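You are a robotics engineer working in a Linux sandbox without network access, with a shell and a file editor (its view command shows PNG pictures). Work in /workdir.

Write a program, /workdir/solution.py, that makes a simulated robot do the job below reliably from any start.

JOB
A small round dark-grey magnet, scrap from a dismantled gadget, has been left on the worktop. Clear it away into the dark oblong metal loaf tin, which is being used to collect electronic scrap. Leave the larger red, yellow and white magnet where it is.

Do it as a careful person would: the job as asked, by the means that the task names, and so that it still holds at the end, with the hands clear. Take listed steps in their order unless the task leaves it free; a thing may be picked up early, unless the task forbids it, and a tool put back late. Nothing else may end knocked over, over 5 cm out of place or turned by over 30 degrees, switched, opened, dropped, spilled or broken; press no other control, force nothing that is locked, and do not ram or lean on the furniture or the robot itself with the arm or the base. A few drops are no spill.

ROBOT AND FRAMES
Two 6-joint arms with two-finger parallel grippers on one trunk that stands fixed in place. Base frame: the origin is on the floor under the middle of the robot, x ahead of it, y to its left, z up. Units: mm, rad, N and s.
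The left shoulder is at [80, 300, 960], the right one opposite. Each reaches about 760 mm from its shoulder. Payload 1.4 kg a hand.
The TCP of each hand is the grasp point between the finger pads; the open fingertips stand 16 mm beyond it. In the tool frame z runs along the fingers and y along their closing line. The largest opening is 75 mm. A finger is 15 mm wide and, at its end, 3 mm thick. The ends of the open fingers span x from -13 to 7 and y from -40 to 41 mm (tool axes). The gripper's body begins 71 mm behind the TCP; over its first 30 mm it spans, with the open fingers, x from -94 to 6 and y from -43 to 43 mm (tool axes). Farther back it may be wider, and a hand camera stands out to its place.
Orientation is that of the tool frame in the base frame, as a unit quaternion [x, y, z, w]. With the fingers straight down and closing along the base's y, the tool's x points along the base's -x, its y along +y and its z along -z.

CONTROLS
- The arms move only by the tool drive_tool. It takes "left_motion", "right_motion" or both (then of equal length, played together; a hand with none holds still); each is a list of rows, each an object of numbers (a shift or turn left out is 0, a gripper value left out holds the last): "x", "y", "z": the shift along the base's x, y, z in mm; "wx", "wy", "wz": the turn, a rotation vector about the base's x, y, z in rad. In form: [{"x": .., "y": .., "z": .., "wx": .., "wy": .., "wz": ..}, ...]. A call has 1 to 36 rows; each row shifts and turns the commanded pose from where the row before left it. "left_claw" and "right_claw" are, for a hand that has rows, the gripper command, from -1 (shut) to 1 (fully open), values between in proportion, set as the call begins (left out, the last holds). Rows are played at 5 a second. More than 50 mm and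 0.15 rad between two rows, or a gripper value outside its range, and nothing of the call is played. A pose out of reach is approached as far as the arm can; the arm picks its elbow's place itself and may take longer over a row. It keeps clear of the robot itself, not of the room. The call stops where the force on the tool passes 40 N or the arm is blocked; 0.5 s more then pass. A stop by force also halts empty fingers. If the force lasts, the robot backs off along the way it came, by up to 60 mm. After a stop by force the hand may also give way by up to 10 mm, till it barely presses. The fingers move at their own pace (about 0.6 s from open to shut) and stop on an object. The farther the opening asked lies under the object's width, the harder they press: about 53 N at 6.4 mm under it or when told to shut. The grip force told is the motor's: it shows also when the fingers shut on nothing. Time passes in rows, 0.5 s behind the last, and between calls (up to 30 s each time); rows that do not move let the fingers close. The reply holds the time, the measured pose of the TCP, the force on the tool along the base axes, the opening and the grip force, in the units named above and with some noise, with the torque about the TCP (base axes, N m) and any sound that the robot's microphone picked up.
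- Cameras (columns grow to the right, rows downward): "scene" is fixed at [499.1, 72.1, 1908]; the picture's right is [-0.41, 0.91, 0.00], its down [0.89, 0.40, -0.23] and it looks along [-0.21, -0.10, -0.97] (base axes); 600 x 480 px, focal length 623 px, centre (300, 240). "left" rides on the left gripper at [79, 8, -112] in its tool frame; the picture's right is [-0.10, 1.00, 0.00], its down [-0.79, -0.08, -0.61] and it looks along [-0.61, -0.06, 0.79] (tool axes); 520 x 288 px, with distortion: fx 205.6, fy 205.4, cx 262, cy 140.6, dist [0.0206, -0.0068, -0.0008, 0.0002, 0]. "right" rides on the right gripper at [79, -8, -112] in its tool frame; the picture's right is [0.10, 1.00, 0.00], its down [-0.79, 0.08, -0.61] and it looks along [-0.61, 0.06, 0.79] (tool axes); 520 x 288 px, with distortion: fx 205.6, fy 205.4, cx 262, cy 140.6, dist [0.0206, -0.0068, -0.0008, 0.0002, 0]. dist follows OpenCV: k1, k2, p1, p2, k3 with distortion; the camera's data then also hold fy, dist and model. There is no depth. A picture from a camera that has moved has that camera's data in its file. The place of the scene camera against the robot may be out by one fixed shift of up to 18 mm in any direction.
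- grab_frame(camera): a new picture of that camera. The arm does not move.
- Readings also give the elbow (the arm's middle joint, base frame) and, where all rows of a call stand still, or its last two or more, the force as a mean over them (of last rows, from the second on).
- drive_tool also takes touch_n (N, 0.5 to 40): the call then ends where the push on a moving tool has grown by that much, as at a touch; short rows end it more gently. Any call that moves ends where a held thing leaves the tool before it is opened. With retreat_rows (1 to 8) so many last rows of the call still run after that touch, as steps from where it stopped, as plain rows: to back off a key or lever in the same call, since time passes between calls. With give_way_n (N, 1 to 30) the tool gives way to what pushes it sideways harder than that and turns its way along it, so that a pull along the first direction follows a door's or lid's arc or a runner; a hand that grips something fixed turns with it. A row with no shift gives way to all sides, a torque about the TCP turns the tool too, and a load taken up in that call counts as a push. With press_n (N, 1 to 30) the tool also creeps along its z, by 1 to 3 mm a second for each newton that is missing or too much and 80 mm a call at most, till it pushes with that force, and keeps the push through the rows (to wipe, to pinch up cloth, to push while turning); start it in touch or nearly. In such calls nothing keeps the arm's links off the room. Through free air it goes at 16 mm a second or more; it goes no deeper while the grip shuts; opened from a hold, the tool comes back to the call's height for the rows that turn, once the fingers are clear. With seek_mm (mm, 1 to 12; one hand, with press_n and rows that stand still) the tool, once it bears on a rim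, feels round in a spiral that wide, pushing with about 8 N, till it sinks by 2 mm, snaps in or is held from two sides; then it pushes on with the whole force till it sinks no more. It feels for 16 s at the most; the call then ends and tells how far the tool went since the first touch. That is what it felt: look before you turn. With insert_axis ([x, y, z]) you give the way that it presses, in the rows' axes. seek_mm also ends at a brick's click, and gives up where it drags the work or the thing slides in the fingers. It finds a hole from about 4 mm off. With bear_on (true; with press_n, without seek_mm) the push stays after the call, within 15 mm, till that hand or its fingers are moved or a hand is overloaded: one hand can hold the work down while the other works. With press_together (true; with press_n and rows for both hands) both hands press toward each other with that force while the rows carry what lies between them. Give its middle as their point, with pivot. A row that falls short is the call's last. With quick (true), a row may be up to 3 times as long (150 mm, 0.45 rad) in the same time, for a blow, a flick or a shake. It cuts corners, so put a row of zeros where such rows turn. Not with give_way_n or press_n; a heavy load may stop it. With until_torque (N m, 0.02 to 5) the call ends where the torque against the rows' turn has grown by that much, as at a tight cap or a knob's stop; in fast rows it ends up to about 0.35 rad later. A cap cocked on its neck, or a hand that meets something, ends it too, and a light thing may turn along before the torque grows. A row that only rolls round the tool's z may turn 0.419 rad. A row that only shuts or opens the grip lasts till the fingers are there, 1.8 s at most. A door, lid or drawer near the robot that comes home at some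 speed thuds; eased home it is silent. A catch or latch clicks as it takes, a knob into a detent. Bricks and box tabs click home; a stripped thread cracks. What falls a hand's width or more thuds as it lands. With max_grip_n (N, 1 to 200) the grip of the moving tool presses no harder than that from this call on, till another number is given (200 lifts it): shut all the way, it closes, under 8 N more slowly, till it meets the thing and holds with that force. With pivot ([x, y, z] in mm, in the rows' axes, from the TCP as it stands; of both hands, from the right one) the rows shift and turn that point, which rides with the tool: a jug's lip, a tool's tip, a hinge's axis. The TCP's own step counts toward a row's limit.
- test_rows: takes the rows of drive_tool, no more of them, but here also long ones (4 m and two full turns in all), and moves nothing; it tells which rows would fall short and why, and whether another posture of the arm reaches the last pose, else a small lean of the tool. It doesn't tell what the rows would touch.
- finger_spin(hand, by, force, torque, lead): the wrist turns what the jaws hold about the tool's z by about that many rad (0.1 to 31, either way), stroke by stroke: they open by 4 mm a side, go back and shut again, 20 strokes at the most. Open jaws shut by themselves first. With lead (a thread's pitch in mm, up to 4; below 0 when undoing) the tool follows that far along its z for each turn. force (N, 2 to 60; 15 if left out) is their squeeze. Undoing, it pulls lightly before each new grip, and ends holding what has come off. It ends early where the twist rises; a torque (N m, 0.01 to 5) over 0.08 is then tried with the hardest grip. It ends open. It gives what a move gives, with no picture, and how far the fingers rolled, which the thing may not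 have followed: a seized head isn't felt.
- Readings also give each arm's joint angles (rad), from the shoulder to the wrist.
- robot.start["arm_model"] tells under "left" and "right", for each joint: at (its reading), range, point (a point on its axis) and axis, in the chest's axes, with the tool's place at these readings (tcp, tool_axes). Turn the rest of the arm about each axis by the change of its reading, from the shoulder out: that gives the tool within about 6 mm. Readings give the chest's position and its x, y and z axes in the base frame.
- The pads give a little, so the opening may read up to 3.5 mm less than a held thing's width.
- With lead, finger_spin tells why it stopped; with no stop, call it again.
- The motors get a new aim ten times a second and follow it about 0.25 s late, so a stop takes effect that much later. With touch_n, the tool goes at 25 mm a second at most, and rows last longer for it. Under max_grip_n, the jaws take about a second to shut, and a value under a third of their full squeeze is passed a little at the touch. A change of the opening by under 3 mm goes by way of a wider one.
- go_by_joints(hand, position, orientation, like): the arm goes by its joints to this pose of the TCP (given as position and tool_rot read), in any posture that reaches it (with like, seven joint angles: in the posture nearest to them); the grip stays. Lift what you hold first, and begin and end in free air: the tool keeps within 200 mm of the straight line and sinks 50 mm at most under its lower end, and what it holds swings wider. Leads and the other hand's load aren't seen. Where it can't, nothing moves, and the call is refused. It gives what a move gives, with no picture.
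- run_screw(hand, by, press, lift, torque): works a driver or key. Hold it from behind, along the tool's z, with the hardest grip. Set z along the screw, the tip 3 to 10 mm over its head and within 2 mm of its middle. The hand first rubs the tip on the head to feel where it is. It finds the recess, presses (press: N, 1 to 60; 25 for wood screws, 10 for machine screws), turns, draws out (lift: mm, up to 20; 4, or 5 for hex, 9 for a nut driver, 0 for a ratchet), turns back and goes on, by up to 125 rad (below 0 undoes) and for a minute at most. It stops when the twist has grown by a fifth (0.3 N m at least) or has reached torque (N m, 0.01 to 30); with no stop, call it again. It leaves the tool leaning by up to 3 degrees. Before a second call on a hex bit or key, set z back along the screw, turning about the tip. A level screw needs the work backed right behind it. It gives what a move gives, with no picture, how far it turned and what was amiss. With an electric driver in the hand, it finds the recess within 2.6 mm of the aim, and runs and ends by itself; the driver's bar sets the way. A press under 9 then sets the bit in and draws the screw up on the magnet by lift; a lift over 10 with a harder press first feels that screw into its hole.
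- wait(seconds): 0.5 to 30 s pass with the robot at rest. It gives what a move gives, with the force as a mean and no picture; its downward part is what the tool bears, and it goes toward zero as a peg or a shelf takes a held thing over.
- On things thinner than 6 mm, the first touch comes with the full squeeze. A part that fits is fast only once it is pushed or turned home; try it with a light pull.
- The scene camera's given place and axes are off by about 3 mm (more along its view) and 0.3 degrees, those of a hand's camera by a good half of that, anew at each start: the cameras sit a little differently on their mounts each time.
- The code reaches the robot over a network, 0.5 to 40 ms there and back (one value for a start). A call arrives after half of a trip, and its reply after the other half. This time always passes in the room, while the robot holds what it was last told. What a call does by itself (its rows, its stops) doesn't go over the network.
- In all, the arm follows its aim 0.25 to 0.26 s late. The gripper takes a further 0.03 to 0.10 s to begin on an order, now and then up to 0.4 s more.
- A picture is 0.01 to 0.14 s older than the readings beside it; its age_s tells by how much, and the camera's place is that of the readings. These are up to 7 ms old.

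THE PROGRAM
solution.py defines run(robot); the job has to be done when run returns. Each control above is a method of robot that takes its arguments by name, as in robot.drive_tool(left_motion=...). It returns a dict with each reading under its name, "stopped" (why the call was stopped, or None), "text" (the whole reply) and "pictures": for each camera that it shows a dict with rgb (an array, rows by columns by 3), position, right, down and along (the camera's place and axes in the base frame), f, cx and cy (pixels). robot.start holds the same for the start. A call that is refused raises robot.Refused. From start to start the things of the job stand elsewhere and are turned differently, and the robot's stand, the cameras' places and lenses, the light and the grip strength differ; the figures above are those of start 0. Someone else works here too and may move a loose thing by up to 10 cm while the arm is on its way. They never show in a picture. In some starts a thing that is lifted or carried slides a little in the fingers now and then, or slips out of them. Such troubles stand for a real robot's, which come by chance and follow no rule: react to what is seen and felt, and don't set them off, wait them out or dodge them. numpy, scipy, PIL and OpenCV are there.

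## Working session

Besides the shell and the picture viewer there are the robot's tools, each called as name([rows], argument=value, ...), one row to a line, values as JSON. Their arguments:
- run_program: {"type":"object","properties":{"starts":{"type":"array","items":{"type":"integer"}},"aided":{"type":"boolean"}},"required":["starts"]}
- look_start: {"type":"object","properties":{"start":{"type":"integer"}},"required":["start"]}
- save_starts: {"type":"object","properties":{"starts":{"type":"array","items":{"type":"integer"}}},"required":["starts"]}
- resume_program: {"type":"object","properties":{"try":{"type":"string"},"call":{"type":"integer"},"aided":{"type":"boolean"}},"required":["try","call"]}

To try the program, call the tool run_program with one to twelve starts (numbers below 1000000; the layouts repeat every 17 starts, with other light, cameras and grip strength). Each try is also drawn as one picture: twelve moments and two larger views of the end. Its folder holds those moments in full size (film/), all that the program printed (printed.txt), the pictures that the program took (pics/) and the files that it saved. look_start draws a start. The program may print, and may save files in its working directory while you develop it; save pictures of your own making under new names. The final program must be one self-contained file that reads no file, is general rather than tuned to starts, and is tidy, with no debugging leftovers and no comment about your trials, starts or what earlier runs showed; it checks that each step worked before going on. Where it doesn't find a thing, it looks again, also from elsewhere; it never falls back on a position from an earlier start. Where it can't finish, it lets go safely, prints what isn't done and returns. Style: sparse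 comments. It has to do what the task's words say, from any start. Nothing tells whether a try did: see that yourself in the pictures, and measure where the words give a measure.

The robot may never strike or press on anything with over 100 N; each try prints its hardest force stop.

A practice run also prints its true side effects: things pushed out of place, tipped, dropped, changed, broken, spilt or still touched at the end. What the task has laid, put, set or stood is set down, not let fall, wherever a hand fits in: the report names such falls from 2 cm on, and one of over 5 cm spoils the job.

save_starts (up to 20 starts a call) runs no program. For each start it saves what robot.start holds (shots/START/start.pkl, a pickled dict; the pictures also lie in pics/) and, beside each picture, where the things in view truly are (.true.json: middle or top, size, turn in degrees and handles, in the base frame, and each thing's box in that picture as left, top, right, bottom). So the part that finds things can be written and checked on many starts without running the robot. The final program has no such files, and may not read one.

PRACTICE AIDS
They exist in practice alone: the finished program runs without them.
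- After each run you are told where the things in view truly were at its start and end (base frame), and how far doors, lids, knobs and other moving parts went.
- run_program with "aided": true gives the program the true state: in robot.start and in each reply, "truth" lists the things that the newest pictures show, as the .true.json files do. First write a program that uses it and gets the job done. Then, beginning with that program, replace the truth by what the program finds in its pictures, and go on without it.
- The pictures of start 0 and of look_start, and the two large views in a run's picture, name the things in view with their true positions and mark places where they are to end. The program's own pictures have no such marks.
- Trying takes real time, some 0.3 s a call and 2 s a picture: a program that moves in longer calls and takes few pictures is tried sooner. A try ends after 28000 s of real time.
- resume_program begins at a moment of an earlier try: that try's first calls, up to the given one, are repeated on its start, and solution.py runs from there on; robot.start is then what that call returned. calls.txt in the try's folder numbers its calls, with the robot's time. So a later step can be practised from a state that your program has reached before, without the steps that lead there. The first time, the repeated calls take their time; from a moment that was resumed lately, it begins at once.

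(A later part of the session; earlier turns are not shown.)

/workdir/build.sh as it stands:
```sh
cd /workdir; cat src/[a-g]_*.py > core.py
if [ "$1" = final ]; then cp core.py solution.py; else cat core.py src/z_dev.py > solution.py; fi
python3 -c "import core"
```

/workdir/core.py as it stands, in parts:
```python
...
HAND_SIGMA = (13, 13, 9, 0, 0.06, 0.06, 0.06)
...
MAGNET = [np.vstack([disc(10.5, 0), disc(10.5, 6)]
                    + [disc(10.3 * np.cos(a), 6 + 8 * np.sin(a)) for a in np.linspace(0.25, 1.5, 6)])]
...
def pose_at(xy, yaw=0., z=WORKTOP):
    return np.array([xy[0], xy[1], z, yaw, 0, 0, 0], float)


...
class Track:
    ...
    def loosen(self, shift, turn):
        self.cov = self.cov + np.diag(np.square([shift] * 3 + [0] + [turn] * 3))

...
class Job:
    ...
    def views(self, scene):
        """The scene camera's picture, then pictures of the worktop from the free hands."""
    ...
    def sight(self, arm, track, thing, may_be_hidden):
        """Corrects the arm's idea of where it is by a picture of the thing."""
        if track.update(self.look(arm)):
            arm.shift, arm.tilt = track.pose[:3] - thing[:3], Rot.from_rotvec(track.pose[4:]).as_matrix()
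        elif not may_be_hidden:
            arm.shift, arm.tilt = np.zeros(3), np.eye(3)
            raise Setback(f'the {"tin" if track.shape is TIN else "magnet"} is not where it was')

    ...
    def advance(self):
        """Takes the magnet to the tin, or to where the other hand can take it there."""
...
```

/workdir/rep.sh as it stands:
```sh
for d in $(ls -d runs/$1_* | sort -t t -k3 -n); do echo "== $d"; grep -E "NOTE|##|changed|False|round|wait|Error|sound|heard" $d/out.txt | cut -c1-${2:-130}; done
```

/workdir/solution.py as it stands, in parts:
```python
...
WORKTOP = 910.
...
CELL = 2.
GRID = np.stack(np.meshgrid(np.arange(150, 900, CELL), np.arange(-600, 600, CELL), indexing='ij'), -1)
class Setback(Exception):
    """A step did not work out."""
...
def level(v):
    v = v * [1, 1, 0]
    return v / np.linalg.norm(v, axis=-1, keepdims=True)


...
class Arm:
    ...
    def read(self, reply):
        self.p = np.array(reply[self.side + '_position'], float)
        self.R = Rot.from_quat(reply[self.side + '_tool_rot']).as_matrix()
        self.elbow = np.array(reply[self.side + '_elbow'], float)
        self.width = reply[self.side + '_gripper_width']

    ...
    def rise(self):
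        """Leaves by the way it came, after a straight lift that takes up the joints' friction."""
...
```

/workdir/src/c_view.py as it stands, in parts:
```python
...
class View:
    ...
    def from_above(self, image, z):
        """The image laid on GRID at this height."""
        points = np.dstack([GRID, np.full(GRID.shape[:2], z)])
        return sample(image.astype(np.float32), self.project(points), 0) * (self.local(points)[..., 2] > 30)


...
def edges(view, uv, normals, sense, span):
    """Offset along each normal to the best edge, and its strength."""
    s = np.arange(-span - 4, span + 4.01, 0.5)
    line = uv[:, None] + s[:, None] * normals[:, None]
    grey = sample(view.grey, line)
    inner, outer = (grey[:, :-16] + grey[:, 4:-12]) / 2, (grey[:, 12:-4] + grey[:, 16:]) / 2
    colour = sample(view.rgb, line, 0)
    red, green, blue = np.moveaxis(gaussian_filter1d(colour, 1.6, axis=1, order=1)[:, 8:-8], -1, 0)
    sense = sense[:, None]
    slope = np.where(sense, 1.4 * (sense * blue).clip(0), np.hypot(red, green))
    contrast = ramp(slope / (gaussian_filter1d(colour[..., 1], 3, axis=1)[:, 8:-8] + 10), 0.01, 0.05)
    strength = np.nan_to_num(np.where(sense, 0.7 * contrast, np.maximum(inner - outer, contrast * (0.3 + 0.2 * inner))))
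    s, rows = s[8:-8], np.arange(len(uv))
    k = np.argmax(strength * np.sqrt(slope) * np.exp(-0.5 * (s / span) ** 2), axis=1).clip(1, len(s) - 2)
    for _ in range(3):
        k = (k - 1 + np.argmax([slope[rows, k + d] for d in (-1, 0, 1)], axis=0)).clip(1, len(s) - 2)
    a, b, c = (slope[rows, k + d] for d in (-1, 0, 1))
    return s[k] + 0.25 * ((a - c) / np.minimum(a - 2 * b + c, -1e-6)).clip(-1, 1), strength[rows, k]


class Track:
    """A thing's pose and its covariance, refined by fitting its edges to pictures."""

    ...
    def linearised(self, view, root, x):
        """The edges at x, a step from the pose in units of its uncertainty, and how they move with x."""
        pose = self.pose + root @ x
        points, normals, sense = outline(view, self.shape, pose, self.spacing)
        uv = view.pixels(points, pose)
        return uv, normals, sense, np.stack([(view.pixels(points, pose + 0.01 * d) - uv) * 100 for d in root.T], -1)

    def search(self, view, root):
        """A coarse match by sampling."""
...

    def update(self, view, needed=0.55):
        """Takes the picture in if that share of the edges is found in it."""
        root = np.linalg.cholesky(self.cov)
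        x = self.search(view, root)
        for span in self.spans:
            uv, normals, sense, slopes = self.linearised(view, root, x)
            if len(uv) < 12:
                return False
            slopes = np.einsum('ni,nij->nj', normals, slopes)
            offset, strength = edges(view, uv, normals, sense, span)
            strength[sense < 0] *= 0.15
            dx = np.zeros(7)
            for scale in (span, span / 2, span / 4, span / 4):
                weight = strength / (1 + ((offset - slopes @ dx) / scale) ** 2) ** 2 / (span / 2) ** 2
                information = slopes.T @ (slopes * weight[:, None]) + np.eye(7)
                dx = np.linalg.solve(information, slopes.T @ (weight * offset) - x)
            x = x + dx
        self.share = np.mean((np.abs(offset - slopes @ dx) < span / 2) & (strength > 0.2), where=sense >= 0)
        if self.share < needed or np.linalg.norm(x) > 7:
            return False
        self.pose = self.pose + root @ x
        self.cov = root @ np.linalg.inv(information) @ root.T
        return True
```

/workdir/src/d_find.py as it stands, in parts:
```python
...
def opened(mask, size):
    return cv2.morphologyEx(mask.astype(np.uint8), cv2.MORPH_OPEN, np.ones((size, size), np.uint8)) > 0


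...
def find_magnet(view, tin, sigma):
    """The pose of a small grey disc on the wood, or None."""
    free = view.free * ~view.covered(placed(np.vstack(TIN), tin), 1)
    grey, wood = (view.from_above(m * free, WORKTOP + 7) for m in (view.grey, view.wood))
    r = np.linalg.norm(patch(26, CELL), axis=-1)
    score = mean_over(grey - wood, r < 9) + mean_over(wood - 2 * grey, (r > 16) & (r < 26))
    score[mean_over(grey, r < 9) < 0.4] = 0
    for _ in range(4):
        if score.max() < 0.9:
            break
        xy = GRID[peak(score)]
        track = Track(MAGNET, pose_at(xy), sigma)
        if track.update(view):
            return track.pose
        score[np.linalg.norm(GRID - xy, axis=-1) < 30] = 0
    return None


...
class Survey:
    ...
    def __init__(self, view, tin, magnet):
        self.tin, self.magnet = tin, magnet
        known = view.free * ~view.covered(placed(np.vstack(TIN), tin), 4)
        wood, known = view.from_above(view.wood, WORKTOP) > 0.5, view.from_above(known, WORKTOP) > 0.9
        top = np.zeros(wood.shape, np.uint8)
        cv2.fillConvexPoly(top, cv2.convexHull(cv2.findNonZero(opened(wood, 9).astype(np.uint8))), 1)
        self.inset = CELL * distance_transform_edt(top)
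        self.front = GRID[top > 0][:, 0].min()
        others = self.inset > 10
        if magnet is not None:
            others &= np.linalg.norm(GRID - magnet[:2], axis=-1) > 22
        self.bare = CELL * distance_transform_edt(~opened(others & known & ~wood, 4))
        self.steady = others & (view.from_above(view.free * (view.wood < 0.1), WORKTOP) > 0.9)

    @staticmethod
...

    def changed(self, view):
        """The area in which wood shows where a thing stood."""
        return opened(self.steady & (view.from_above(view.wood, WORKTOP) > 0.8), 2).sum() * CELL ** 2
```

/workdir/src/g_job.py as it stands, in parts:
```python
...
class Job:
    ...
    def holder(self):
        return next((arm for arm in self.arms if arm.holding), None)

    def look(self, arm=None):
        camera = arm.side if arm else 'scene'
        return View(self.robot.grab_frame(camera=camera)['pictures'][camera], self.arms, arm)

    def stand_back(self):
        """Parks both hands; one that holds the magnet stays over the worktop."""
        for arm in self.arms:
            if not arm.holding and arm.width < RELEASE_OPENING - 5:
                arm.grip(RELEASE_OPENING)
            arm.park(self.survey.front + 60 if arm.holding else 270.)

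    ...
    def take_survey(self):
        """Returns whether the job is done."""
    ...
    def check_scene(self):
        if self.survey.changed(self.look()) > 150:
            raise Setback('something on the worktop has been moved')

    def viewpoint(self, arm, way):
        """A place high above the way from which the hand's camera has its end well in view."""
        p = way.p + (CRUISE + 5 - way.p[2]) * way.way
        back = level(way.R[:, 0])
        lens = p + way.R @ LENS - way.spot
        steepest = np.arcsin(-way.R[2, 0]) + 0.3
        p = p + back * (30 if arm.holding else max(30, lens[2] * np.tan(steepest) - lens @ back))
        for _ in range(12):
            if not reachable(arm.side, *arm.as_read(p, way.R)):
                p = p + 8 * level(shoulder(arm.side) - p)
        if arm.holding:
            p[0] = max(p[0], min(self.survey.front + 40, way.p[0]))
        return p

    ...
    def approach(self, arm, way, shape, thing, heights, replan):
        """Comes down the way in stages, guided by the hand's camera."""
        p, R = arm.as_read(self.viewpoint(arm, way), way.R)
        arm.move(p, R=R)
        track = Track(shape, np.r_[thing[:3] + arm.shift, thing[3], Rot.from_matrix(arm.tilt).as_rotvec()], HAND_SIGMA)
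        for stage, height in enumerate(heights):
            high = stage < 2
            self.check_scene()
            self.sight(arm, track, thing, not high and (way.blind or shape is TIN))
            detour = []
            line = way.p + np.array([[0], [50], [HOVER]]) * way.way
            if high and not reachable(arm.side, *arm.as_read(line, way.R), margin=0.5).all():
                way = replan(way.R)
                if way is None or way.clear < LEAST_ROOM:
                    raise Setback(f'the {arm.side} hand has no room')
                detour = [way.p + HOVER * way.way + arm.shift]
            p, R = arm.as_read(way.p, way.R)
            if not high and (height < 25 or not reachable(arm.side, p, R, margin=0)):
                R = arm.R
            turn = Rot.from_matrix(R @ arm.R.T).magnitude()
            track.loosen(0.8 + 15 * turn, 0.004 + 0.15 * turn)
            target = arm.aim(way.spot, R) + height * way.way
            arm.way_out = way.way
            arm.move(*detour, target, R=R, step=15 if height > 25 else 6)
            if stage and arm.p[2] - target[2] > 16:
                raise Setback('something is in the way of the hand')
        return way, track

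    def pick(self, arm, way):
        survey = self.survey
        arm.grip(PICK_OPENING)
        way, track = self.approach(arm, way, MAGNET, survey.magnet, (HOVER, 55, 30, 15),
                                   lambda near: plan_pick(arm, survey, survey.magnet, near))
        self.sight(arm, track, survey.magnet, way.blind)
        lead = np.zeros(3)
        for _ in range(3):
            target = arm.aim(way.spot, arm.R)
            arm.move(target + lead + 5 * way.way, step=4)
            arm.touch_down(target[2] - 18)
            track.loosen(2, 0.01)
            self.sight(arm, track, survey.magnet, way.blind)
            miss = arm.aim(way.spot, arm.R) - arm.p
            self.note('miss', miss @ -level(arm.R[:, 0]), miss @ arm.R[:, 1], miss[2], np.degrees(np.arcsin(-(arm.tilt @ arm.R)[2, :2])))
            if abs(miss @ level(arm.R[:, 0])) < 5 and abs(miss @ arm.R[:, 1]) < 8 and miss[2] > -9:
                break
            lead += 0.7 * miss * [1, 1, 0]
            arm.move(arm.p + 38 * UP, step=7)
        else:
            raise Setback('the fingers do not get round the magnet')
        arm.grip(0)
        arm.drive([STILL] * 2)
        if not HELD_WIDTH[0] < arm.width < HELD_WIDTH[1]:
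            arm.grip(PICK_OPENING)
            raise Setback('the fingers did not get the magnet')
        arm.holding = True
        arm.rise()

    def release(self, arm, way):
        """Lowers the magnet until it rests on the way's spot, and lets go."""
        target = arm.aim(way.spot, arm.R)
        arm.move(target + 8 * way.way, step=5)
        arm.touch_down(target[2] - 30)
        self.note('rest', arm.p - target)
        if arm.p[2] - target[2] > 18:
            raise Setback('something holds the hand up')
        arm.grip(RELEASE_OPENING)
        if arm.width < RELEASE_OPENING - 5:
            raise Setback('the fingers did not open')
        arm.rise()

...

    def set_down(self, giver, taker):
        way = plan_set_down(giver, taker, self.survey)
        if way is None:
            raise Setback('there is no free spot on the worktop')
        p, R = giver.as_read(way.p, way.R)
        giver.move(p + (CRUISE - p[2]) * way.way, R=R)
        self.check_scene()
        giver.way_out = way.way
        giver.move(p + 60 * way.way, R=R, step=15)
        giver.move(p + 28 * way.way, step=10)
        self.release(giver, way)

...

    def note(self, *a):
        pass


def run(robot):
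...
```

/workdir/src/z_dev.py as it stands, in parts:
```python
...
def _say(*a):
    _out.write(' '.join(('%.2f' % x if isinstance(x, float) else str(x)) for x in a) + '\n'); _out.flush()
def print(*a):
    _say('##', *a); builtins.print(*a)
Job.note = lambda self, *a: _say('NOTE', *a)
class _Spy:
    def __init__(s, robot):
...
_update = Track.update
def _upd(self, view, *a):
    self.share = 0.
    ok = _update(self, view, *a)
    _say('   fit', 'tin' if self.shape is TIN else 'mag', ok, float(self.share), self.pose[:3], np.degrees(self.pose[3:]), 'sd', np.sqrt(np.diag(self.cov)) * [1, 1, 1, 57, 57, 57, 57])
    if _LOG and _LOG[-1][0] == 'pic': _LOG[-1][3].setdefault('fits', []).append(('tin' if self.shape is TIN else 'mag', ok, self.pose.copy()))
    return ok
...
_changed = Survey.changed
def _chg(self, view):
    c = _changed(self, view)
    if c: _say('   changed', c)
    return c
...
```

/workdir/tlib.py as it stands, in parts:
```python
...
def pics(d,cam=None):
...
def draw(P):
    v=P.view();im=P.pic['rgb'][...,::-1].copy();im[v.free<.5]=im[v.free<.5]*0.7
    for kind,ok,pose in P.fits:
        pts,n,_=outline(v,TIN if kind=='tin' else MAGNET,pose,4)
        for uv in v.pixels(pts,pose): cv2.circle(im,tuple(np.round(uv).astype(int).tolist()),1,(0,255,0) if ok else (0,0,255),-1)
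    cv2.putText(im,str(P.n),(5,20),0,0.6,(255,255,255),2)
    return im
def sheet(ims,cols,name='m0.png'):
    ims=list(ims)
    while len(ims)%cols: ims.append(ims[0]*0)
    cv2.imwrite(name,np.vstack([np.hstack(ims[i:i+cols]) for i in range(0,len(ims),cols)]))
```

```bash
cd /workdir && python3 - <<'EOF'
def edit(name, *pairs):
    p='/workdir/src/'+name; s=open(p).read()
    for a,b in pairs:
        assert s.count(a)==1,(name,a,s.count(a))
        s=s.replace(a,b)
    open(p,'w').write(s)

s=open('src/c_view.py').read()
i=s.index("    def update(self, view, needed=0.55):")
s=s[:i]+'''    def fit(self, view, root):
        """The best step from the pose, its information matrix, and the share of the sharp edges that it explains."""
        x = self.search(view, root)
        for span in self.spans:
            uv, normals, sense, slopes = self.linearised(view, root, x)
            sharp = sense >= 0
            if sharp.sum() < 12:
                return x, None, 0.
            slopes = np.einsum('ni,nij->nj', normals, slopes)
            offset, strength = edges(view, uv, normals, sense, span)
            strength[~sharp] *= 0.15
            dx = np.zeros(7)
            for scale in (span, span / 2, span / 4, span / 4):
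                weight = strength / (1 + ((offset - slopes @ dx) / scale) ** 2) ** 2 / (span / 2) ** 2
                information = slopes.T @ (slopes * weight[:, None]) + np.eye(7)
                dx = np.linalg.solve(information, slopes.T @ (weight * offset) - x)
            x = x + dx
        return x, information, np.mean((np.abs(offset - slopes @ dx) < span / 2) & (strength > 0.2), where=sharp)

    def update(self, view, needed=0.55):
        """Takes the picture in if that share of the edges is found in it, near enough to where they should be."""
        root = np.linalg.cholesky(self.cov)
        x, information, share = self.fit(view, root)
        if share < needed or np.linalg.norm(x) > 5:
            return False
        self.pose = self.pose + root @ x
        self.cov = root @ np.linalg.inv(information) @ root.T
        return True


'''
open('src/c_view.py','w').write(s)

edit('d_find.py',
("        if track.update(view):\n            return track.pose\n","        if track.update(view, needed=0.85):\n            return track.pose\n"),
("""        top = np.zeros(wood.shape, np.uint8)
        cv2.fillConvexPoly(top, cv2.convexHull(cv2.findNonZero(opened(wood, 9).astype(np.uint8))), 1)
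""","""        top = opened(wood, 9).astype(np.uint8)
        if not top.any():
            raise Setback('the worktop is not to be seen')
        cv2.fillConvexPoly(top, cv2.convexHull(cv2.findNonZero(top)), 1)
"""),
("""        others = self.inset > 10
        if magnet is not None:
            others &= np.linalg.norm(GRID - magnet[:2], axis=-1) > 22
        self.bare = CELL * distance_transform_edt(~opened(others & known & ~wood, 4))
        self.steady = others & (view.from_above(view.free * (view.wood < 0.1), WORKTOP) > 0.9)
""","""        inner = self.inset > 10
        self.elsewhere = True if magnet is None else np.linalg.norm(GRID - magnet[:2], axis=-1) > 22
        self.bare = CELL * distance_transform_edt(~opened(inner & self.elsewhere & known & ~wood, 4))
        self.taken = inner & (view.from_above(view.free * (view.wood < 0.1), WORKTOP) > 0.9)
"""),
("""    def changed(self, view):
        \"\"\"The area in which wood shows where a thing stood.\"\"\"
        return opened(self.steady & (view.from_above(view.wood, WORKTOP) > 0.8), 2).sum() * CELL ** 2
""","""    def changed(self, view, lifted):
        \"\"\"The area in which wood shows where a thing stood, not counting a lifted magnet.\"\"\"
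        taken = self.taken & self.elsewhere if lifted else self.taken
        return opened(taken & (view.from_above(view.wood, WORKTOP) > 0.8), 2).sum() * CELL ** 2
"""))

edit('g_job.py',
("self.survey.front + 60 if arm.holding","self.survey.front + 90 if arm.holding"),
("self.survey.front + 40, way.p[0]","self.survey.front + 70, way.p[0]"),
("self.survey.changed(self.look()) > 150","self.survey.changed(self.look(), self.holder()) > 150"),
("            self.note('miss', miss @ -level(arm.R[:, 0]), miss @ arm.R[:, 1], miss[2], np.degrees(np.arcsin(-(arm.tilt @ arm.R)[2, :2])))\n",""),
("        self.note('rest', arm.p - target)\n",""),
("\n    def note(self, *a):\n        pass\n",""),
("    def set_down(self, giver, taker):","    def set_down(self, giver, taker, checked=True):"),
("        self.check_scene()\n        giver.way_out","        if checked:\n            self.check_scene()\n        giver.way_out"),
("""        for _ in range(3):
            try:
                if self.holder():
                    self.take_survey()
                    self.set_down(self.holder(), self.holder())
                self.stand_back()
                return
""","""        for attempt in range(4):
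            try:
                if self.holder() and attempt == 1:
                    self.take_survey()
                if self.holder():
                    self.holder().rise()
                    self.set_down(self.holder(), self.holder(), checked=attempt < 2)
                self.stand_back()
                return
"""))

s=open('src/z_dev.py').read()
s=s.replace("Job.note = lambda self, *a: _say('NOTE', *a)\n","""_aim = Arm.aim
def _aim2(self, *a):
    self._t = _aim(self, *a); return self._t
Arm.aim = _aim2
_grip = Arm.grip
def _grip2(self, opening):
    h = self.holding
    if opening == 0 or h:
        miss = self._t - self.p
        _say('NOTE', 'rest' if h else 'miss', np.array([miss @ -level(self.R[:, 0]), miss @ self.R[:, 1], miss[2]]), 'pitch/roll', np.degrees(np.arcsin(-(self.tilt @ self.R)[2, :2])), 'w', self.width)
    _grip(self, opening)
Arm.grip = _grip2
_fit = Track.fit
def _fit2(self, *a):
    r = _fit(self, *a); self.share = r[2]; self.norm = np.linalg.norm(r[0]); return r
Track.fit = _fit2
""").replace("def _upd(self, view, *a):","def _upd(self, view, *a, **k):").replace("_update(self, view, *a)","_update(self, view, *a, **k)").replace("float(self.share), self.pose[:3]","float(self.share), float(self.norm), self.pose[:3]").replace("def _chg(self, view):","def _chg(self, *a):").replace("_changed(self, view)","_changed(self, *a)")
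open('src/z_dev.py','w').write(s)
EOF
sh build.sh; python3 -c "import ast;ast.parse(open('solution.py').read())"; tail -c 300 src/c_view.py
```

```text
        root = np.linalg.cholesky(self.cov)
        x, information, share = self.fit(view, root)
        if share < needed or np.linalg.norm(x) > 5:
            return False
        self.pose = self.pose + root @ x
        self.cov = root @ np.linalg.inv(information) @ root.T
        return True
```

run_program(starts=[17,20,21,26,28,29,30,31,32,33,24,23])

```text
start 17: the program ran to its end; ended at 58 s after 52 calls; force stops 0; side effects: none; picture: runs/008_start17/film.png
truly, at the start (base frame, mm): fridge magnet middle [388.0, -70.0, 916.0], turned 9.0 degrees; loaf tin middle [389.0, 141.0, 945.0], turned 90.0 degrees; dish cloth middle [499.0, 509.0, 911.0]; fridge magnet middle [500.0, -230.0, 916.0], turned -180.0 degrees; left top drawer middle [522.0, -585.0, 761.0], slid to 0.0 (shut 0.0, open 420.0)
truly, at the end (base frame, mm): fridge magnet middle [406.0, 111.0, 920.0], turned -24.0 degrees; loaf tin middle [388.0, 139.0, 945.0], turned 89.0 degrees; dish cloth middle [499.0, 509.0, 911.0]; fridge magnet middle [500.0, -230.0, 916.0], turned -180.0 degrees; teaspoon middle [660.0, -480.0, 917.0], turned -165.0 degrees; left top drawer middle [522.0, -585.0, 761.0], slid to 0.0 (shut 0.0, open 420.0); coaster middle [660.0, -320.0, 913.0], turned -180.0 degrees
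truly, parts that move: left top drawer slides from 0 (shut) to 420 (open) mm: 0 at the start, 0 to 0 on the way, 0 at the end
Done: the small magnet lies in the tin.

start 20: the program ran to its end; ended at 66 s after 54 calls; force stops 0; side effects: none; picture: runs/008_start20/film.png
truly, at the start (base frame, mm): fridge magnet middle [529.0, -52.0, 916.0], turned -175.0 degrees; loaf tin middle [485.0, 127.0, 945.0], turned -108.0 degrees; fridge magnet middle [550.0, -280.0, 916.0], turned -180.0 degrees; dish cloth middle [549.0, 459.0, 911.0]; sponge middle [710.0, 160.0, 926.0]; coaster middle [710.0, -370.0, 913.0], turned -180.0 degrees
truly, at the end (base frame, mm): fridge magnet middle [495.0, 93.0, 920.0], turned 94.0 degrees; loaf tin middle [485.0, 127.0, 945.0], turned -108.0 degrees; dish cloth middle [549.0, 459.0, 911.0]; fridge magnet middle [550.0, -280.0, 916.0], turned -180.0 degrees
Done: the small magnet lies in the tin.

start 21: the program ran to its end; ended at 107 s after 92 calls; force stops 0; side effects: none; picture: runs/008_start21/film.png
truly, at the start (base frame, mm): fridge magnet middle [646.0, -82.0, 916.0], turned -137.0 degrees; loaf tin middle [553.0, 211.0, 945.0], turned -85.0 degrees; fridge magnet middle [600.0, -230.0, 916.0], turned -180.0 degrees; dish cloth middle [599.0, 509.0, 911.0]; left top drawer middle [622.0, -585.0, 761.0], slid to 0.0 (shut 0.0, open 420.0)
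truly, at the end (base frame, mm): fridge magnet middle [564.0, 246.0, 920.0], turned -87.0 degrees; loaf tin middle [553.0, 211.0, 945.0], turned -85.0 degrees; dish cloth middle [599.0, 509.0, 911.0]; fridge magnet middle [600.0, -230.0, 916.0], turned -180.0 degrees
truly, parts that move: left top drawer slides from 0 (shut) to 420 (open) mm: 0 at the start, 0 to 0 on the way, 0 at the end; kitchen scale tare button slides from 0 (shut) to 2 (open) mm: -0 at the start, -0 to -0 on the way, -0 at the end; pantry cupboard door turns from 0 (shut) to 100 (open) degrees: 0 at the start, 0 to 0 on the way, 0 at the end
Done: the small magnet lies in the tin.

start 26: the program ran to its end; ended at 65 s after 56 calls; force stops 0; side effects: none; picture: runs/008_start26/film.png
truly, at the start (base frame, mm): fridge magnet middle [521.0, -119.0, 916.0], turned -169.0 degrees; loaf tin middle [512.0, 90.0, 945.0], turned -110.0 degrees; fridge magnet middle [600.0, -180.0, 916.0], turned -180.0 degrees; dish cloth middle [599.0, 559.0, 911.0]; left top drawer middle [622.0, -535.0, 761.0], slid to 0.0 (shut 0.0, open 420.0)
truly, at the end (base frame, mm): fridge magnet middle [519.0, 52.0, 920.0], turned 178.0 degrees; loaf tin middle [512.0, 90.0, 945.0], turned -110.0 degrees; dish cloth middle [599.0, 559.0, 911.0]; fridge magnet middle [600.0, -180.0, 916.0], turned -180.0 degrees
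truly, parts that move: left top drawer slides from 0 (shut) to 420 (open) mm: 0 at the start, 0 to 0 on the way, 0 at the end
Done: the small magnet lies in the tin.

start 28: the program ran to its end; ended at 67 s after 56 calls; force stops 0; side effects: none; picture: runs/008_start28/film.png
truly, at the start (base frame, mm): fridge magnet middle [577.0, -4.0, 916.0], turned -141.0 degrees; loaf tin middle [479.0, 145.0, 945.0], turned -4.0 degrees; fridge magnet middle [550.0, -230.0, 916.0], turned -180.0 degrees; dish cloth middle [549.0, 509.0, 911.0]; coaster middle [710.0, -320.0, 913.0], turned -180.0 degrees; sponge middle [710.0, 210.0, 926.0]
truly, at the end (base frame, mm): fridge magnet middle [452.0, 167.0, 920.0], turned -96.0 degrees; loaf tin middle [479.0, 145.0, 945.0], turned -4.0 degrees; dish cloth middle [549.0, 509.0, 911.0]; fridge magnet middle [550.0, -230.0, 916.0], turned -180.0 degrees
Done: the small magnet lies in the tin.

start 29: the program ran to its end; ended at 66 s after 55 calls; force stops 0; side effects: none; picture: runs/008_start29/film.png
truly, at the start (base frame, mm): fridge magnet middle [617.0, -180.0, 916.0], turned 157.0 degrees; loaf tin middle [494.0, 76.0, 945.0], turned 141.0 degrees; fridge magnet middle [550.0, -230.0, 916.0], turned -180.0 degrees; dish cloth middle [549.0, 509.0, 911.0]; sponge middle [710.0, 210.0, 926.0]; coaster middle [710.0, -320.0, 913.0], turned -180.0 degrees
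truly, at the end (base frame, mm): fridge magnet middle [519.0, 88.0, 920.0], turned -160.0 degrees; loaf tin middle [494.0, 77.0, 945.0], turned 141.0 degrees; dish cloth middle [549.0, 509.0, 911.0]; fridge magnet middle [550.0, -230.0, 916.0], turned -180.0 degrees
truly, parts that move: kitchen scale tare button slides from 0 (shut) to 2 (open) mm: -0 at the start, -0 to -0 on the way, -0 at the end; left top drawer slides from 0 (shut) to 420 (open) mm: 0 at the start, 0 to 0 on the way, 0 at the end
Done: the small magnet lies in the tin.

start 30: the program ran to its end; ended at 112 s after 92 calls; force stops 0; side effects: none; picture: runs/008_start30/film.png
truly, at the start (base frame, mm): fridge magnet middle [564.0, 9.0, 916.0], turned 142.0 degrees; loaf tin middle [550.0, 110.0, 945.0], turned -180.0 degrees; fridge magnet middle [550.0, -230.0, 916.0], turned -180.0 degrees; dish cloth middle [549.0, 509.0, 911.0]; sponge middle [710.0, 210.0, 926.0]
truly, at the end (base frame, mm): fridge magnet middle [510.0, 90.0, 920.0], turned 74.0 degrees; loaf tin middle [550.0, 110.0, 945.0], turned 180.0 degrees; dish cloth middle [549.0, 509.0, 911.0]; fridge magnet middle [550.0, -230.0, 916.0], turned -180.0 degrees
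Done: the small magnet lies in the tin.

start 31: the program ran to its end; ended at 67 s after 54 calls; force stops 0; side effects: none; picture: runs/008_start31/film.png
truly, at the start (base frame, mm): fridge magnet middle [630.0, -77.0, 916.0], turned -117.0 degrees; loaf tin middle [465.0, 159.0, 945.0], turned 85.0 degrees; fridge magnet middle [550.0, -280.0, 916.0], turned -180.0 degrees; dish cloth middle [549.0, 459.0, 911.0]; sponge middle [710.0, 160.0, 926.0]; coaster middle [710.0, -370.0, 913.0], turned -180.0 degrees
truly, at the end (base frame, mm): fridge magnet middle [479.0, 115.0, 920.0], turned -138.0 degrees; loaf tin middle [464.0, 159.0, 945.0], turned 85.0 degrees; dish cloth middle [549.0, 459.0, 911.0]; fridge magnet middle [550.0, -280.0, 916.0], turned -180.0 degrees
truly, parts that move: kitchen scale tare button slides from 0 (shut) to 2 (open) mm: -0 at the start, -0 to -0 on the way, -0 at the end
Done: the small magnet lies in the tin.

start 32: the program ran to its end; ended at 110 s after 93 calls; force stops 0; side effects: none; picture: runs/008_start32/film.png
truly, at the start (base frame, mm): fridge magnet middle [619.0, -101.0, 916.0], turned -132.0 degrees; loaf tin middle [515.0, 177.0, 945.0], turned -109.0 degrees; fridge magnet middle [600.0, -230.0, 916.0], turned -180.0 degrees; dish cloth middle [599.0, 509.0, 911.0]; left top drawer middle [622.0, -585.0, 761.0], slid to 0.0 (shut 0.0, open 420.0)
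truly, at the end (base frame, mm): fridge magnet middle [516.0, 135.0, 920.0], turned -98.0 degrees; loaf tin middle [515.0, 177.0, 945.0], turned -109.0 degrees; dish cloth middle [599.0, 509.0, 911.0]; fridge magnet middle [600.0, -230.0, 916.0], turned -180.0 degrees
truly, parts that move: left top drawer slides from 0 (shut) to 420 (open) mm: 0 at the start, 0 to 0 on the way, 0 at the end
Done: the small magnet lies in the tin.

start 33: the program ran to its end; ended at 88 s after 70 calls; force stops 0; side effects: none; picture: runs/008_start33/film.png
truly, at the start (base frame, mm): fridge magnet middle [627.0, -52.0, 916.0], turned -107.0 degrees; loaf tin middle [466.0, 66.0, 945.0], turned -58.0 degrees; fridge magnet middle [550.0, -280.0, 916.0], turned -180.0 degrees; dish cloth middle [549.0, 459.0, 911.0]; sponge middle [710.0, 160.0, 926.0]; coaster middle [710.0, -370.0, 913.0], turned -180.0 degrees
truly, at the end (base frame, mm): fridge magnet middle [488.0, 44.0, 920.0], turned -129.0 degrees; loaf tin middle [466.0, 66.0, 945.0], turned -58.0 degrees; dish cloth middle [549.0, 459.0, 911.0]; fridge magnet middle [550.0, -280.0, 916.0], turned -180.0 degrees
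Setback: the magnet is not where it was.
Done: the small magnet lies in the tin.

start 24: the program ran to its end; ended at 68 s after 57 calls; force stops 0; side effects: none; picture: runs/008_start24/film.png
truly, at the start (base frame, mm): fridge magnet middle [460.0, -119.0, 916.0], turned -177.0 degrees; loaf tin middle [593.0, 35.0, 945.0], turned 99.0 degrees; fridge magnet middle [600.0, -230.0, 916.0], turned -180.0 degrees; dish cloth middle [599.0, 509.0, 911.0]; left top drawer middle [622.0, -585.0, 761.0], slid to 0.0 (shut 0.0, open 420.0)
truly, at the end (base frame, mm): fridge magnet middle [612.0, 61.0, 921.0], turned -126.0 degrees; loaf tin middle [593.0, 35.0, 945.0], turned 99.0 degrees; dish cloth middle [599.0, 509.0, 911.0]; fridge magnet middle [600.0, -230.0, 916.0], turned -180.0 degrees
truly, parts that move: left top drawer slides from 0 (shut) to 420 (open) mm: 0 at the start, 0 to 0 on the way, 0 at the end
Done: the small magnet lies in the tin.

start 23: the program ran to its end; ended at 66 s after 55 calls; force stops 0; side effects: none; picture: runs/008_start23/film.png
truly, at the start (base frame, mm): fridge magnet middle [473.0, -171.0, 916.0], turned -31.0 degrees; loaf tin middle [514.0, -32.0, 945.0], turned 18.0 degrees; fridge magnet middle [550.0, -230.0, 916.0], turned -180.0 degrees; dish cloth middle [549.0, 509.0, 911.0]; sponge middle [710.0, 210.0, 926.0]; coaster middle [710.0, -320.0, 913.0], turned -180.0 degrees
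truly, at the end (base frame, mm): fridge magnet middle [508.0, -12.0, 920.0], turned -17.0 degrees; loaf tin middle [514.0, -32.0, 945.0], turned 18.0 degrees; dish cloth middle [549.0, 509.0, 911.0]; fridge magnet middle [550.0, -230.0, 916.0], turned -180.0 degrees
truly, parts that move: left top drawer slides from 0 (shut) to 420 (open) mm: 0 at the start, 0 to 0 on the way, 0 at the end
Done: the small magnet lies in the tin.
```

```bash
cd /workdir && sh rep.sh 008 | grep -v "round\|Done" ; grep -h "fit" runs/008_*/out.txt | awk '{print $2,$3,$5}' | sort -k3 -n | tail -12; grep -E "fit|plan|##" runs/008_start33/out.txt | cut -c1-170
```

```text
== runs/008_start17
NOTE miss [ 2.1  1.3 -1. ] pitch/roll [27.5 -0.6] w 44.00
NOTE rest [ 0.7  0.5 -0.7] pitch/roll [33.8 -0.9] w 19.80
== runs/008_start20
NOTE miss [ 1.9 -1.9 -0.8] pitch/roll [35.7  0.3] w 44.10
NOTE rest [-0.1 -0.9 -2.9] pitch/roll [36.2 -8.6] w 18.90
== runs/008_start21
NOTE miss [-0.   1.2 -2. ] pitch/roll [42.  -0.8] w 44.20
NOTE rest [-0.5 -0.1 -0.5] pitch/roll [28.6  0.3] w 19.70
NOTE miss [ 2.2  1.1 -2.8] pitch/roll [27.5  0.4] w 43.70
NOTE rest [-0.5 -0.1 -2.6] pitch/roll [28.2  0.5] w 20.20
   fit mag False 0.75 0.82 [ 718. -482.  910.] [0. 0. 0. 0.] sd [4.  4.  0.  2.9 0.  0.  0. ]
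== runs/008_start23
NOTE miss [ 2.3 -1.   1.1] pitch/roll [35.8  0.3] w 44.20
NOTE rest [-0.1  1.4 -0.8] pitch/roll [35.7  7.9] w 18.80
   fit mag False 0.61 0.94 [ 660. -486.  910.] [0. 0. 0. 0.] sd [4.  4.  0.  2.9 0.  0.  0. ]
== runs/008_start24
NOTE miss [ 0.7  0.2 -0.5] pitch/roll [33.6  1.8] w 44.10
NOTE rest [-2.2  0.7 -2.6] pitch/roll [37.4  9. ] w 19.60
== runs/008_start26
NOTE miss [-1.2  0.7  0.4] pitch/roll [27.3 -0.9] w 43.50
NOTE rest [ 1.1  1.  -1.7] pitch/roll [35.6 -8.4] w 19.80
== runs/008_start28
NOTE miss [-1.5  1.2 -0.6] pitch/roll [36.5  1.1] w 43.80
NOTE rest [-3.3  1.7 -1.6] pitch/roll [37.3  9. ] w 19.70
== runs/008_start29
NOTE miss [ 1.5  0.1 -1.1] pitch/roll [33.2 -1.1] w 44.00
NOTE rest [-0.7  0.7 -1.2] pitch/roll [38.4  0.4] w 19.30
== runs/008_start30
NOTE miss [-0.5  1.4  0.2] pitch/roll [44.3  0.9] w 43.80
NOTE rest [ 0.3  0.3 -5.4] pitch/roll [28.1  0.3] w 18.40
NOTE miss [ 1.1  1.1 -1.5] pitch/roll [27.4 -0.7] w 44.00
NOTE rest [-0.3  0.1 -0.9] pitch/roll [33.5 -0.6] w 19.80
== runs/008_start31
NOTE miss [ 0.9  1.5 -2.4] pitch/roll [39.7 -0.7] w 43.80
NOTE rest [-2.1  0.7 -3.3] pitch/roll [36.4 -8.7] w 19.00
   fit mag False 0.50 0.31 [ 636. -534.  910.] [0. 0. 0. 0.] sd [4.  4.  0.  2.9 0.  0.  0. ]
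   fit mag False 0.29 0.45 [ 316. -406.  910.] [0. 0. 0. 0.] sd [4.  4.  0.  2.9 0.  0.  0. ]
== runs/008_start32
NOTE miss [ 3.1 -1.6 -2.1] pitch/roll [37.3  0.2] w 44.20
NOTE rest [-2.7 -0.8  2.2] pitch/roll [29.1  0.2] w 20.00
NOTE miss [ 2.5  0.3 -3.7] pitch/roll [27.2  0.4] w 43.60
NOTE rest [-1.  -0.4 -2.6] pitch/roll [27.9  0.1] w 19.50
   fit mag False 0.50 0.64 [ 710. -484.  910.] [0. 0. 0. 0.] sd [4.  4.  0.  2.9 0.  0.  0. ]
== runs/008_start33
   fit mag False 0.45 2.86 [618.3 -61.1 899. ] [ 0.  -2.8  0.5 -0.9] sd [5.8 5.  4.9 0.  1.8 2.5 1. ]
## Setback: the magnet is not where it was.
NOTE miss [ 1.3  1.8 -3.6] pitch/roll [48.2 -0. ] w 43.90
NOTE rest [ 1.3  0.1 -6.4] pitch/roll [28.  -0.1] w 20.50
   fit mag False 0.50 0.61 [ 654. -542.  910.] [0. 0. 0. 0.] sd [4.  4.  0.  2.9 0.  0.  0. ]
tin True 1.69
mag True 1.71
mag True 1.75
mag True 1.77
mag True 1.77
tin True 1.93
mag True 1.94
mag True 1.99
tin True 2.14
tin True 2.15
mag False 2.86
tin True 3.26
   fit tin True 0.77 0.85 [463.9  58.2 910. ] [121.6   0.   -0.    0. ] sd [0.3 0.4 0.  0.2 0.  0.  0. ]
   fit mag True 1.00 0.50 [621.9 -57.3 910. ] [ 0. -0.  0. -0.] sd [0.5 0.4 0.  2.8 0.  0.  0. ]
   plan left place clear 19.20 score 16.52 blind 0 [463.7  81.6 914. ] yaw/pitch/roll [29.1 30.  -0. ] lean 0.30
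   plan right place clear 19.51 score 18.99 blind 0 [489.8  39.  914. ] yaw/pitch/roll [31.6 27.  -0. ] lean 0.60
   plan left pick None
   plan right pick clear 14.22 score 9.72 blind 0 [621.9 -57.3 910. ] yaw/pitch/roll [63.4 48.   0. ] lean 0.45
   fit mag True 1.00 0.70 [623.4 -50.2 907.8] [ 0.   0.1 -0.9 -0.7] sd [8.8 8.6 7.3 0.  2.4 2.6 2.7]
   fit mag True 1.00 1.94 [618.3 -61.1 899. ] [ 0.  -2.8  0.5 -0.9] sd [5.6 4.8 4.7 0.  1.7 2.5 0.8]
   fit mag False 0.45 2.86 [618.3 -61.1 899. ] [ 0.  -2.8  0.5 -0.9] sd [5.8 5.  4.9 0.  1.8 2.5 1. ]
## Setback: the magnet is not where it was.
   fit tin True 0.76 0.84 [463.9  58.3 910. ] [121.5   0.   -0.    0. ] sd [0.3 0.4 0.  0.2 0.  0.  0. ]
   fit mag True 1.00 0.49 [621.9 -57.3 910. ] [ 0. -0.  0. -0.] sd [0.5 0.4 0.  2.8 0.  0.  0. ]
   plan left place clear 19.21 score 16.53 blind 0 [474.1  64.5 914. ] yaw/pitch/roll [29.1 30.   0. ] lean 0.45
   plan right place clear 19.51 score 18.99 blind 0 [489.8  39.  914. ] yaw/pitch/roll [31.6 27.  -0. ] lean 0.60
   plan left pick None
   plan right pick clear 14.22 score 9.72 blind 0 [621.9 -57.3 910. ] yaw/pitch/roll [63.4 48.   0. ] lean 0.45
   fit mag True 1.00 0.72 [623.6 -49.8 907.8] [ 0.   0.2 -0.9 -0.7] sd [9.  8.7 7.4 0.  2.3 2.6 2.7]
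   plan right pick clear 11.19 score 5.29 blind 0 [621.9 -57.3 910. ] yaw/pitch/roll [53.4 48.   0. ] lean 0.45
   fit mag True 1.00 0.79 [624.3 -54.3 903.9] [-0.  -0.2 -0.3 -1.4] sd [5.8 5.  3.1 0.  2.3 2.7 2.2]
   fit mag True 1.00 0.96 [629.2 -56.2 904.3] [-0.  -1.1 -2.3 -1.7] sd [1.8 2.  1.2 0.  1.3 1.2 2.2]
   fit mag True 1.00 0.39 [629.9 -56.1 904.6] [-0.  -1.  -2.4 -1.8] sd [1.1 1.4 0.7 0.  1.2 1.1 2.2]
   fit mag True 1.00 0.92 [629.2 -55.5 904.9] [ 0.  -0.8 -2.3 -1.3] sd [0.8 1.1 0.5 0.  1.1 1.  2.1]
   fit mag True 1.00 0.62 [628.2 -54.7 904.5] [ 0.  -0.8 -2.1 -1.2] sd [0.8 1.2 0.4 0.  1.1 1.  2.1]
   fit tin True 0.87 0.27 [467.9  59.1 905.6] [121.5  -1.   -2.1  -1.5] sd [1.5 1.2 0.6 0.  0.4 0.4 0.5]
   fit tin True 0.84 0.95 [468.4  58.3 905. ] [121.5  -0.7  -2.4  -1.5] sd [1.  0.8 0.5 0.  0.3 0.2 0.3]
   fit tin True 0.79 0.76 [468.8  58.5 905.9] [121.5  -0.8  -2.3  -1.4] sd [0.7 0.5 0.4 0.  0.2 0.2 0.3]
   fit tin True 0.75 1.19 [469.   59.3 906.3] [121.5  -0.6  -2.2  -1.2] sd [0.6 0.4 0.3 0.  0.2 0.2 0.2]
   fit tin True 0.76 0.84 [463.9  58.3 910. ] [121.5   0.   -0.    0. ] sd [0.3 0.4 0.  0.2 0.  0.  0. ]
   fit mag False 0.50 0.61 [ 654. -542.  910.] [0. 0. 0. 0.] sd [4.  4.  0.  2.9 0.  0.  0. ]
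## Done: the small magnet lies in the tin.
```

```bash
cd /workdir && sed -n 1,32p runs/008_start33/out.txt | cut -c1-170; python3 - <<'EOF'
from tlib import *
P=pics('runs/008_start33','hand')[:6]
sheet([draw(p) for p in P],3)
EOF
```

```text
  1 1.60 l d [ 0.  0. 28.] err [-1.9  0.6 -4.7] p [298.3 246.7 907.4] F [ 0.1  0.4 -1.7] w 75.40 
  2 4.10 l d [  0.    0.  122.6] err [ 2.1 -0.1  3.1] p [ 300.4  246.6 1033.1] F [-3.4  0.7 -2.2] w 75.40 
  3 6.20 l d [-30.4 183.4  26.9] err [-3.  -1.6 -1.9] p [ 267.   428.4 1058.1] F [ 1.  -1.  -0.7] w 75.40 
  4 7.70 r d [ 0.  0. 28.] err [-0.6 -0.4 -4. ] p [ 297.7 -244.8  908. ] F [ 0.2  1.3 -2.8] w 75.10 
  5 10.30 r d [  0.   0. 122.] err [-0.8 -0.4  3. ] p [ 296.9 -245.2 1033. ] F [-3.3 -1.3 -2.6] w 75.10 
  6 12.40 r d [ -26.9 -184.8   27. ] err [0.4 0.7 1.4] p [ 270.4 -429.3 1061.4] F [-0.2  2.6 -1.7] w 75.10 
   fit tin True 0.77 0.85 [463.9  58.2 910. ] [121.6   0.   -0.    0. ] sd [0.3 0.4 0.  0.2 0.  0.  0. ]
   fit mag True 1.00 0.50 [621.9 -57.3 910. ] [ 0. -0.  0. -0.] sd [0.5 0.4 0.  2.8 0.  0.  0. ]
   plan left place clear 19.20 score 16.52 blind 0 [463.7  81.6 914. ] yaw/pitch/roll [29.1 30.  -0. ] lean 0.30
   plan right place clear 19.51 score 18.99 blind 0 [489.8  39.  914. ] yaw/pitch/roll [31.6 27.  -0. ] lean 0.60
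   plan left pick None
   plan right pick clear 14.22 score 9.72 blind 0 [621.9 -57.3 910. ] yaw/pitch/roll [63.4 48.   0. ] lean 0.45
  8 18.30 r d [0. 0. 0.] err [1.2 0.  0.1] p [ 271.6 -429.3 1061.5] F [-1.5  0.4 -1.2] w 44.10 
  9 21.60 r d [245.6 235.  -26.5] err [-3.3 -1.4  1.4] p [ 513.9 -195.7 1036.4] F [-3.2 -0.1 -0.8] w 44.10 
   fit mag True 1.00 0.70 [623.4 -50.2 907.8] [ 0.   0.1 -0.9 -0.7] sd [8.8 8.6 7.3 0.  2.4 2.6 2.7]
  12 24.60 r d [ 68.1 122.9 -21.5] err [3.3 0.7 2.2] p [ 585.3  -72.1 1017.1] F [4.2 0.  2. ] w 44.10 
   fit mag True 1.00 1.94 [618.3 -61.1 899. ] [ 0.  -2.8  0.5 -0.9] sd [5.6 4.8 4.7 0.  1.7 2.5 0.8]
  15 26.40 r d [  7.   -5.2 -47.9] err [ -6.9   1.7 -17.3] p [585.4 -75.6 951.9] F [-5.8 -1.  -2.6] w 44.10 
   fit mag False 0.45 2.86 [618.3 -61.1 899. ] [ 0.  -2.8  0.5 -0.9] sd [5.8 5.  4.9 0.  1.8 2.5 1. ]
## Setback: the magnet is not where it was.
  18 28.20 r d [ 0.  0. 28.] err [ 6.5  0.7 17.2] p [591.9 -74.9 997.1] F [-5.2 -0.6 -1.1] w 44.10 
  19 29.60 r d [-13.6  -5.8  32.9] err [  1.3   1.  -12.2] p [ 579.6  -79.7 1017.8] F [-10.2  -1.   -4.1] w 44.10 
  20 30.50 r d [-5.1 -2.1 12.2] err [ 0.2 -0.4  0.5] p [ 574.7  -82.2 1030.5] F [7.7 2.6 1.3] w 44.10 
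  21 34.40 r d [-304.7 -347.8   29.5] err [-0.2  0.6  6.4] p [ 269.8 -429.4 1066.4] F [-0.4 -0.1 -2.1] w 44.10 
   fit tin True 0.76 0.84 [463.9  58.3 910. ] [121.5   0.   -0.    0. ] sd [0.3 0.4 0.  0.2 0.  0.  0. ]
   fit mag True 1.00 0.49 [621.9 -57.3 910. ] [ 0. -0.  0. -0.] sd [0.5 0.4 0.  2.8 0.  0.  0. ]
   plan left place clear 19.21 score 16.53 blind 0 [474.1  64.5 914. ] yaw/pitch/roll [29.1 30.   0. ] lean 0.45
   plan right place clear 19.51 score 18.99 blind 0 [489.8  39.  914. ] yaw/pitch/roll [31.6 27.  -0. ] lean 0.60
   plan left pick None
   plan right pick clear 14.22 score 9.72 blind 0 [621.9 -57.3 910. ] yaw/pitch/roll [63.4 48.   0. ] lean 0.45
  23 39.00 r d [0. 0. 0.] err [ 0.  -0.4  0.2] p [ 269.8 -429.8 1066.6] F [-0.8  0.6 -1.8] w 44.10 
  24 42.10 r d [247.4 235.4 -31.6] err [-3.1 -4.4  3.3] p [ 514.1 -198.8 1038.3] F [-5.4  0.7 -2.9] w 44.10 
```

View /workdir/m0.png

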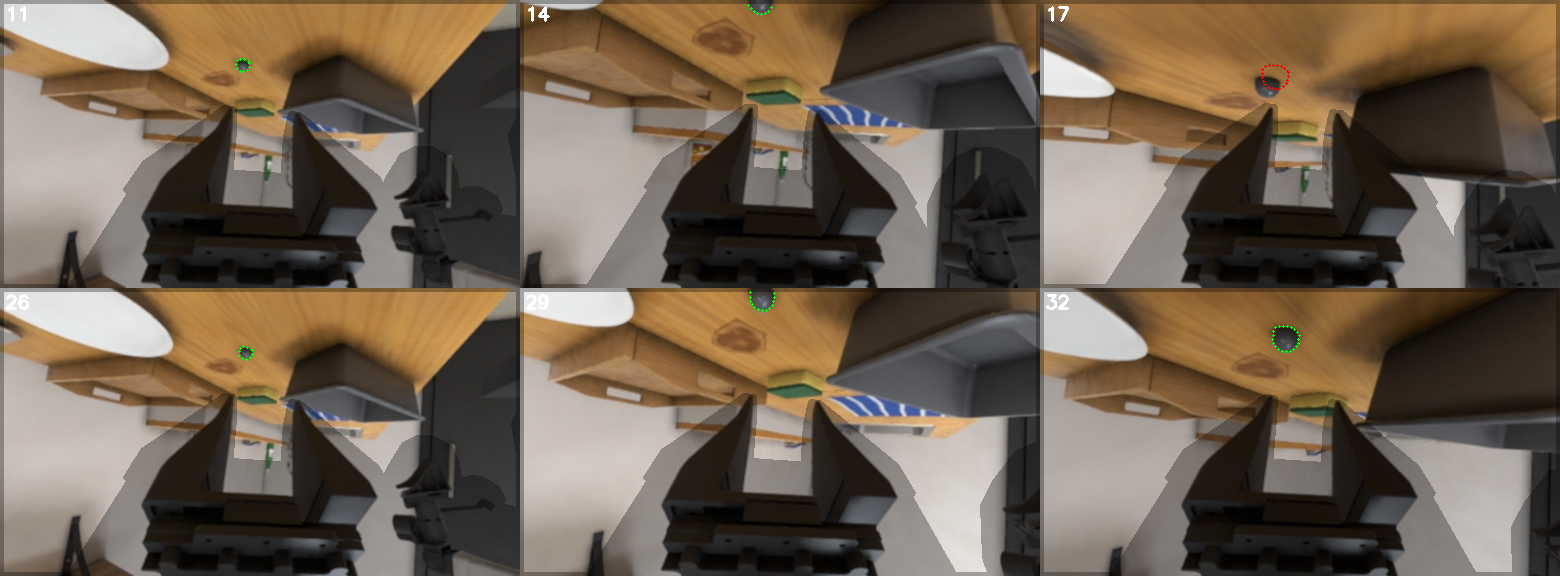

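```bash
cd /workdir && cat > ed.py <<'EOF'
def edit(name, *pairs):
    p='/workdir/src/'+name; s=open(p).read()
    for a,b in pairs:
        assert s.count(a)==1,(name,a,s.count(a))
        s=s.replace(a,b)
    open(p,'w').write(s)
EOF
python3 - <<'EOF'
from ed import edit
edit('g_job.py',("""        if track.update(self.look(arm)):
            arm.shift""","""        view = self.look(arm)
        found = track.update(view)
        if not found and not may_be_hidden:
            track.loosen(4, 0.02)
            found = track.update(view, needed=0.8)
        if found:
            arm.shift"""))
EOF
cat > build.sh <<'EOF'
cd /workdir; cat src/[a-g]_*.py > core.py
if [ "$1" = final ]; then cp core.py solution.py; elif [ -n "$1" ]; then cat core.py src/t_$1.py src/z_dev.py > solution.py; else cat core.py src/z_dev.py > solution.py; fi
python3 -c "import core"
EOF
cat > src/t_look.py <<'EOF'

_run0 = run
def run(robot):
    import copy
    def tour(job):
        job.stand_back()
        for v in job.views(job.look()): pass
    job = Job(robot); tour(job)
    for _ in range(6):
        try:
            if job.take_survey(): break
            job.advance()
        except Setback as e: print(e)
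    tour(job)
EOF
sh build.sh look
python3 - <<'EOF'
from tlib import *
P=pics('runs/008_start33','hand')[:3]
T=Track(MAGNET,pose_at((621.9,-57.3)),HAND_SIGMA)
for p in P:
    v=p.view();r=np.linalg.cholesky(T.cov);x,_,s=T.fit(v,r);print(s,np.linalg.norm(x),T.update(v),T.pose[:3],np.degrees(T.pose[4:]),np.degrees(np.arcsin(-p.car.R[2,0])));T.loosen(1.5,.01)
T.loosen(4,.02);print(T.update(v,.8),T.pose[:3],np.degrees(T.pose[4:]))
EOF
```

```text
1.0 0.6959964510296418 True [623.4 -50.2 907.8] [ 0.1 -0.9 -0.7] 47.83504674604522
1.0 1.8900469835174023 True [618.6 -60.7 899.1] [-2.6  0.3 -0.9] 48.532162270251234
0.6 3.493991831186311 True [625.  -65.2 910.4] [-2.4 -3.6 -0.8] 48.07694337291604
True [629.6 -58.4 908.4] [-1.9 -3.5 -1.1]
```

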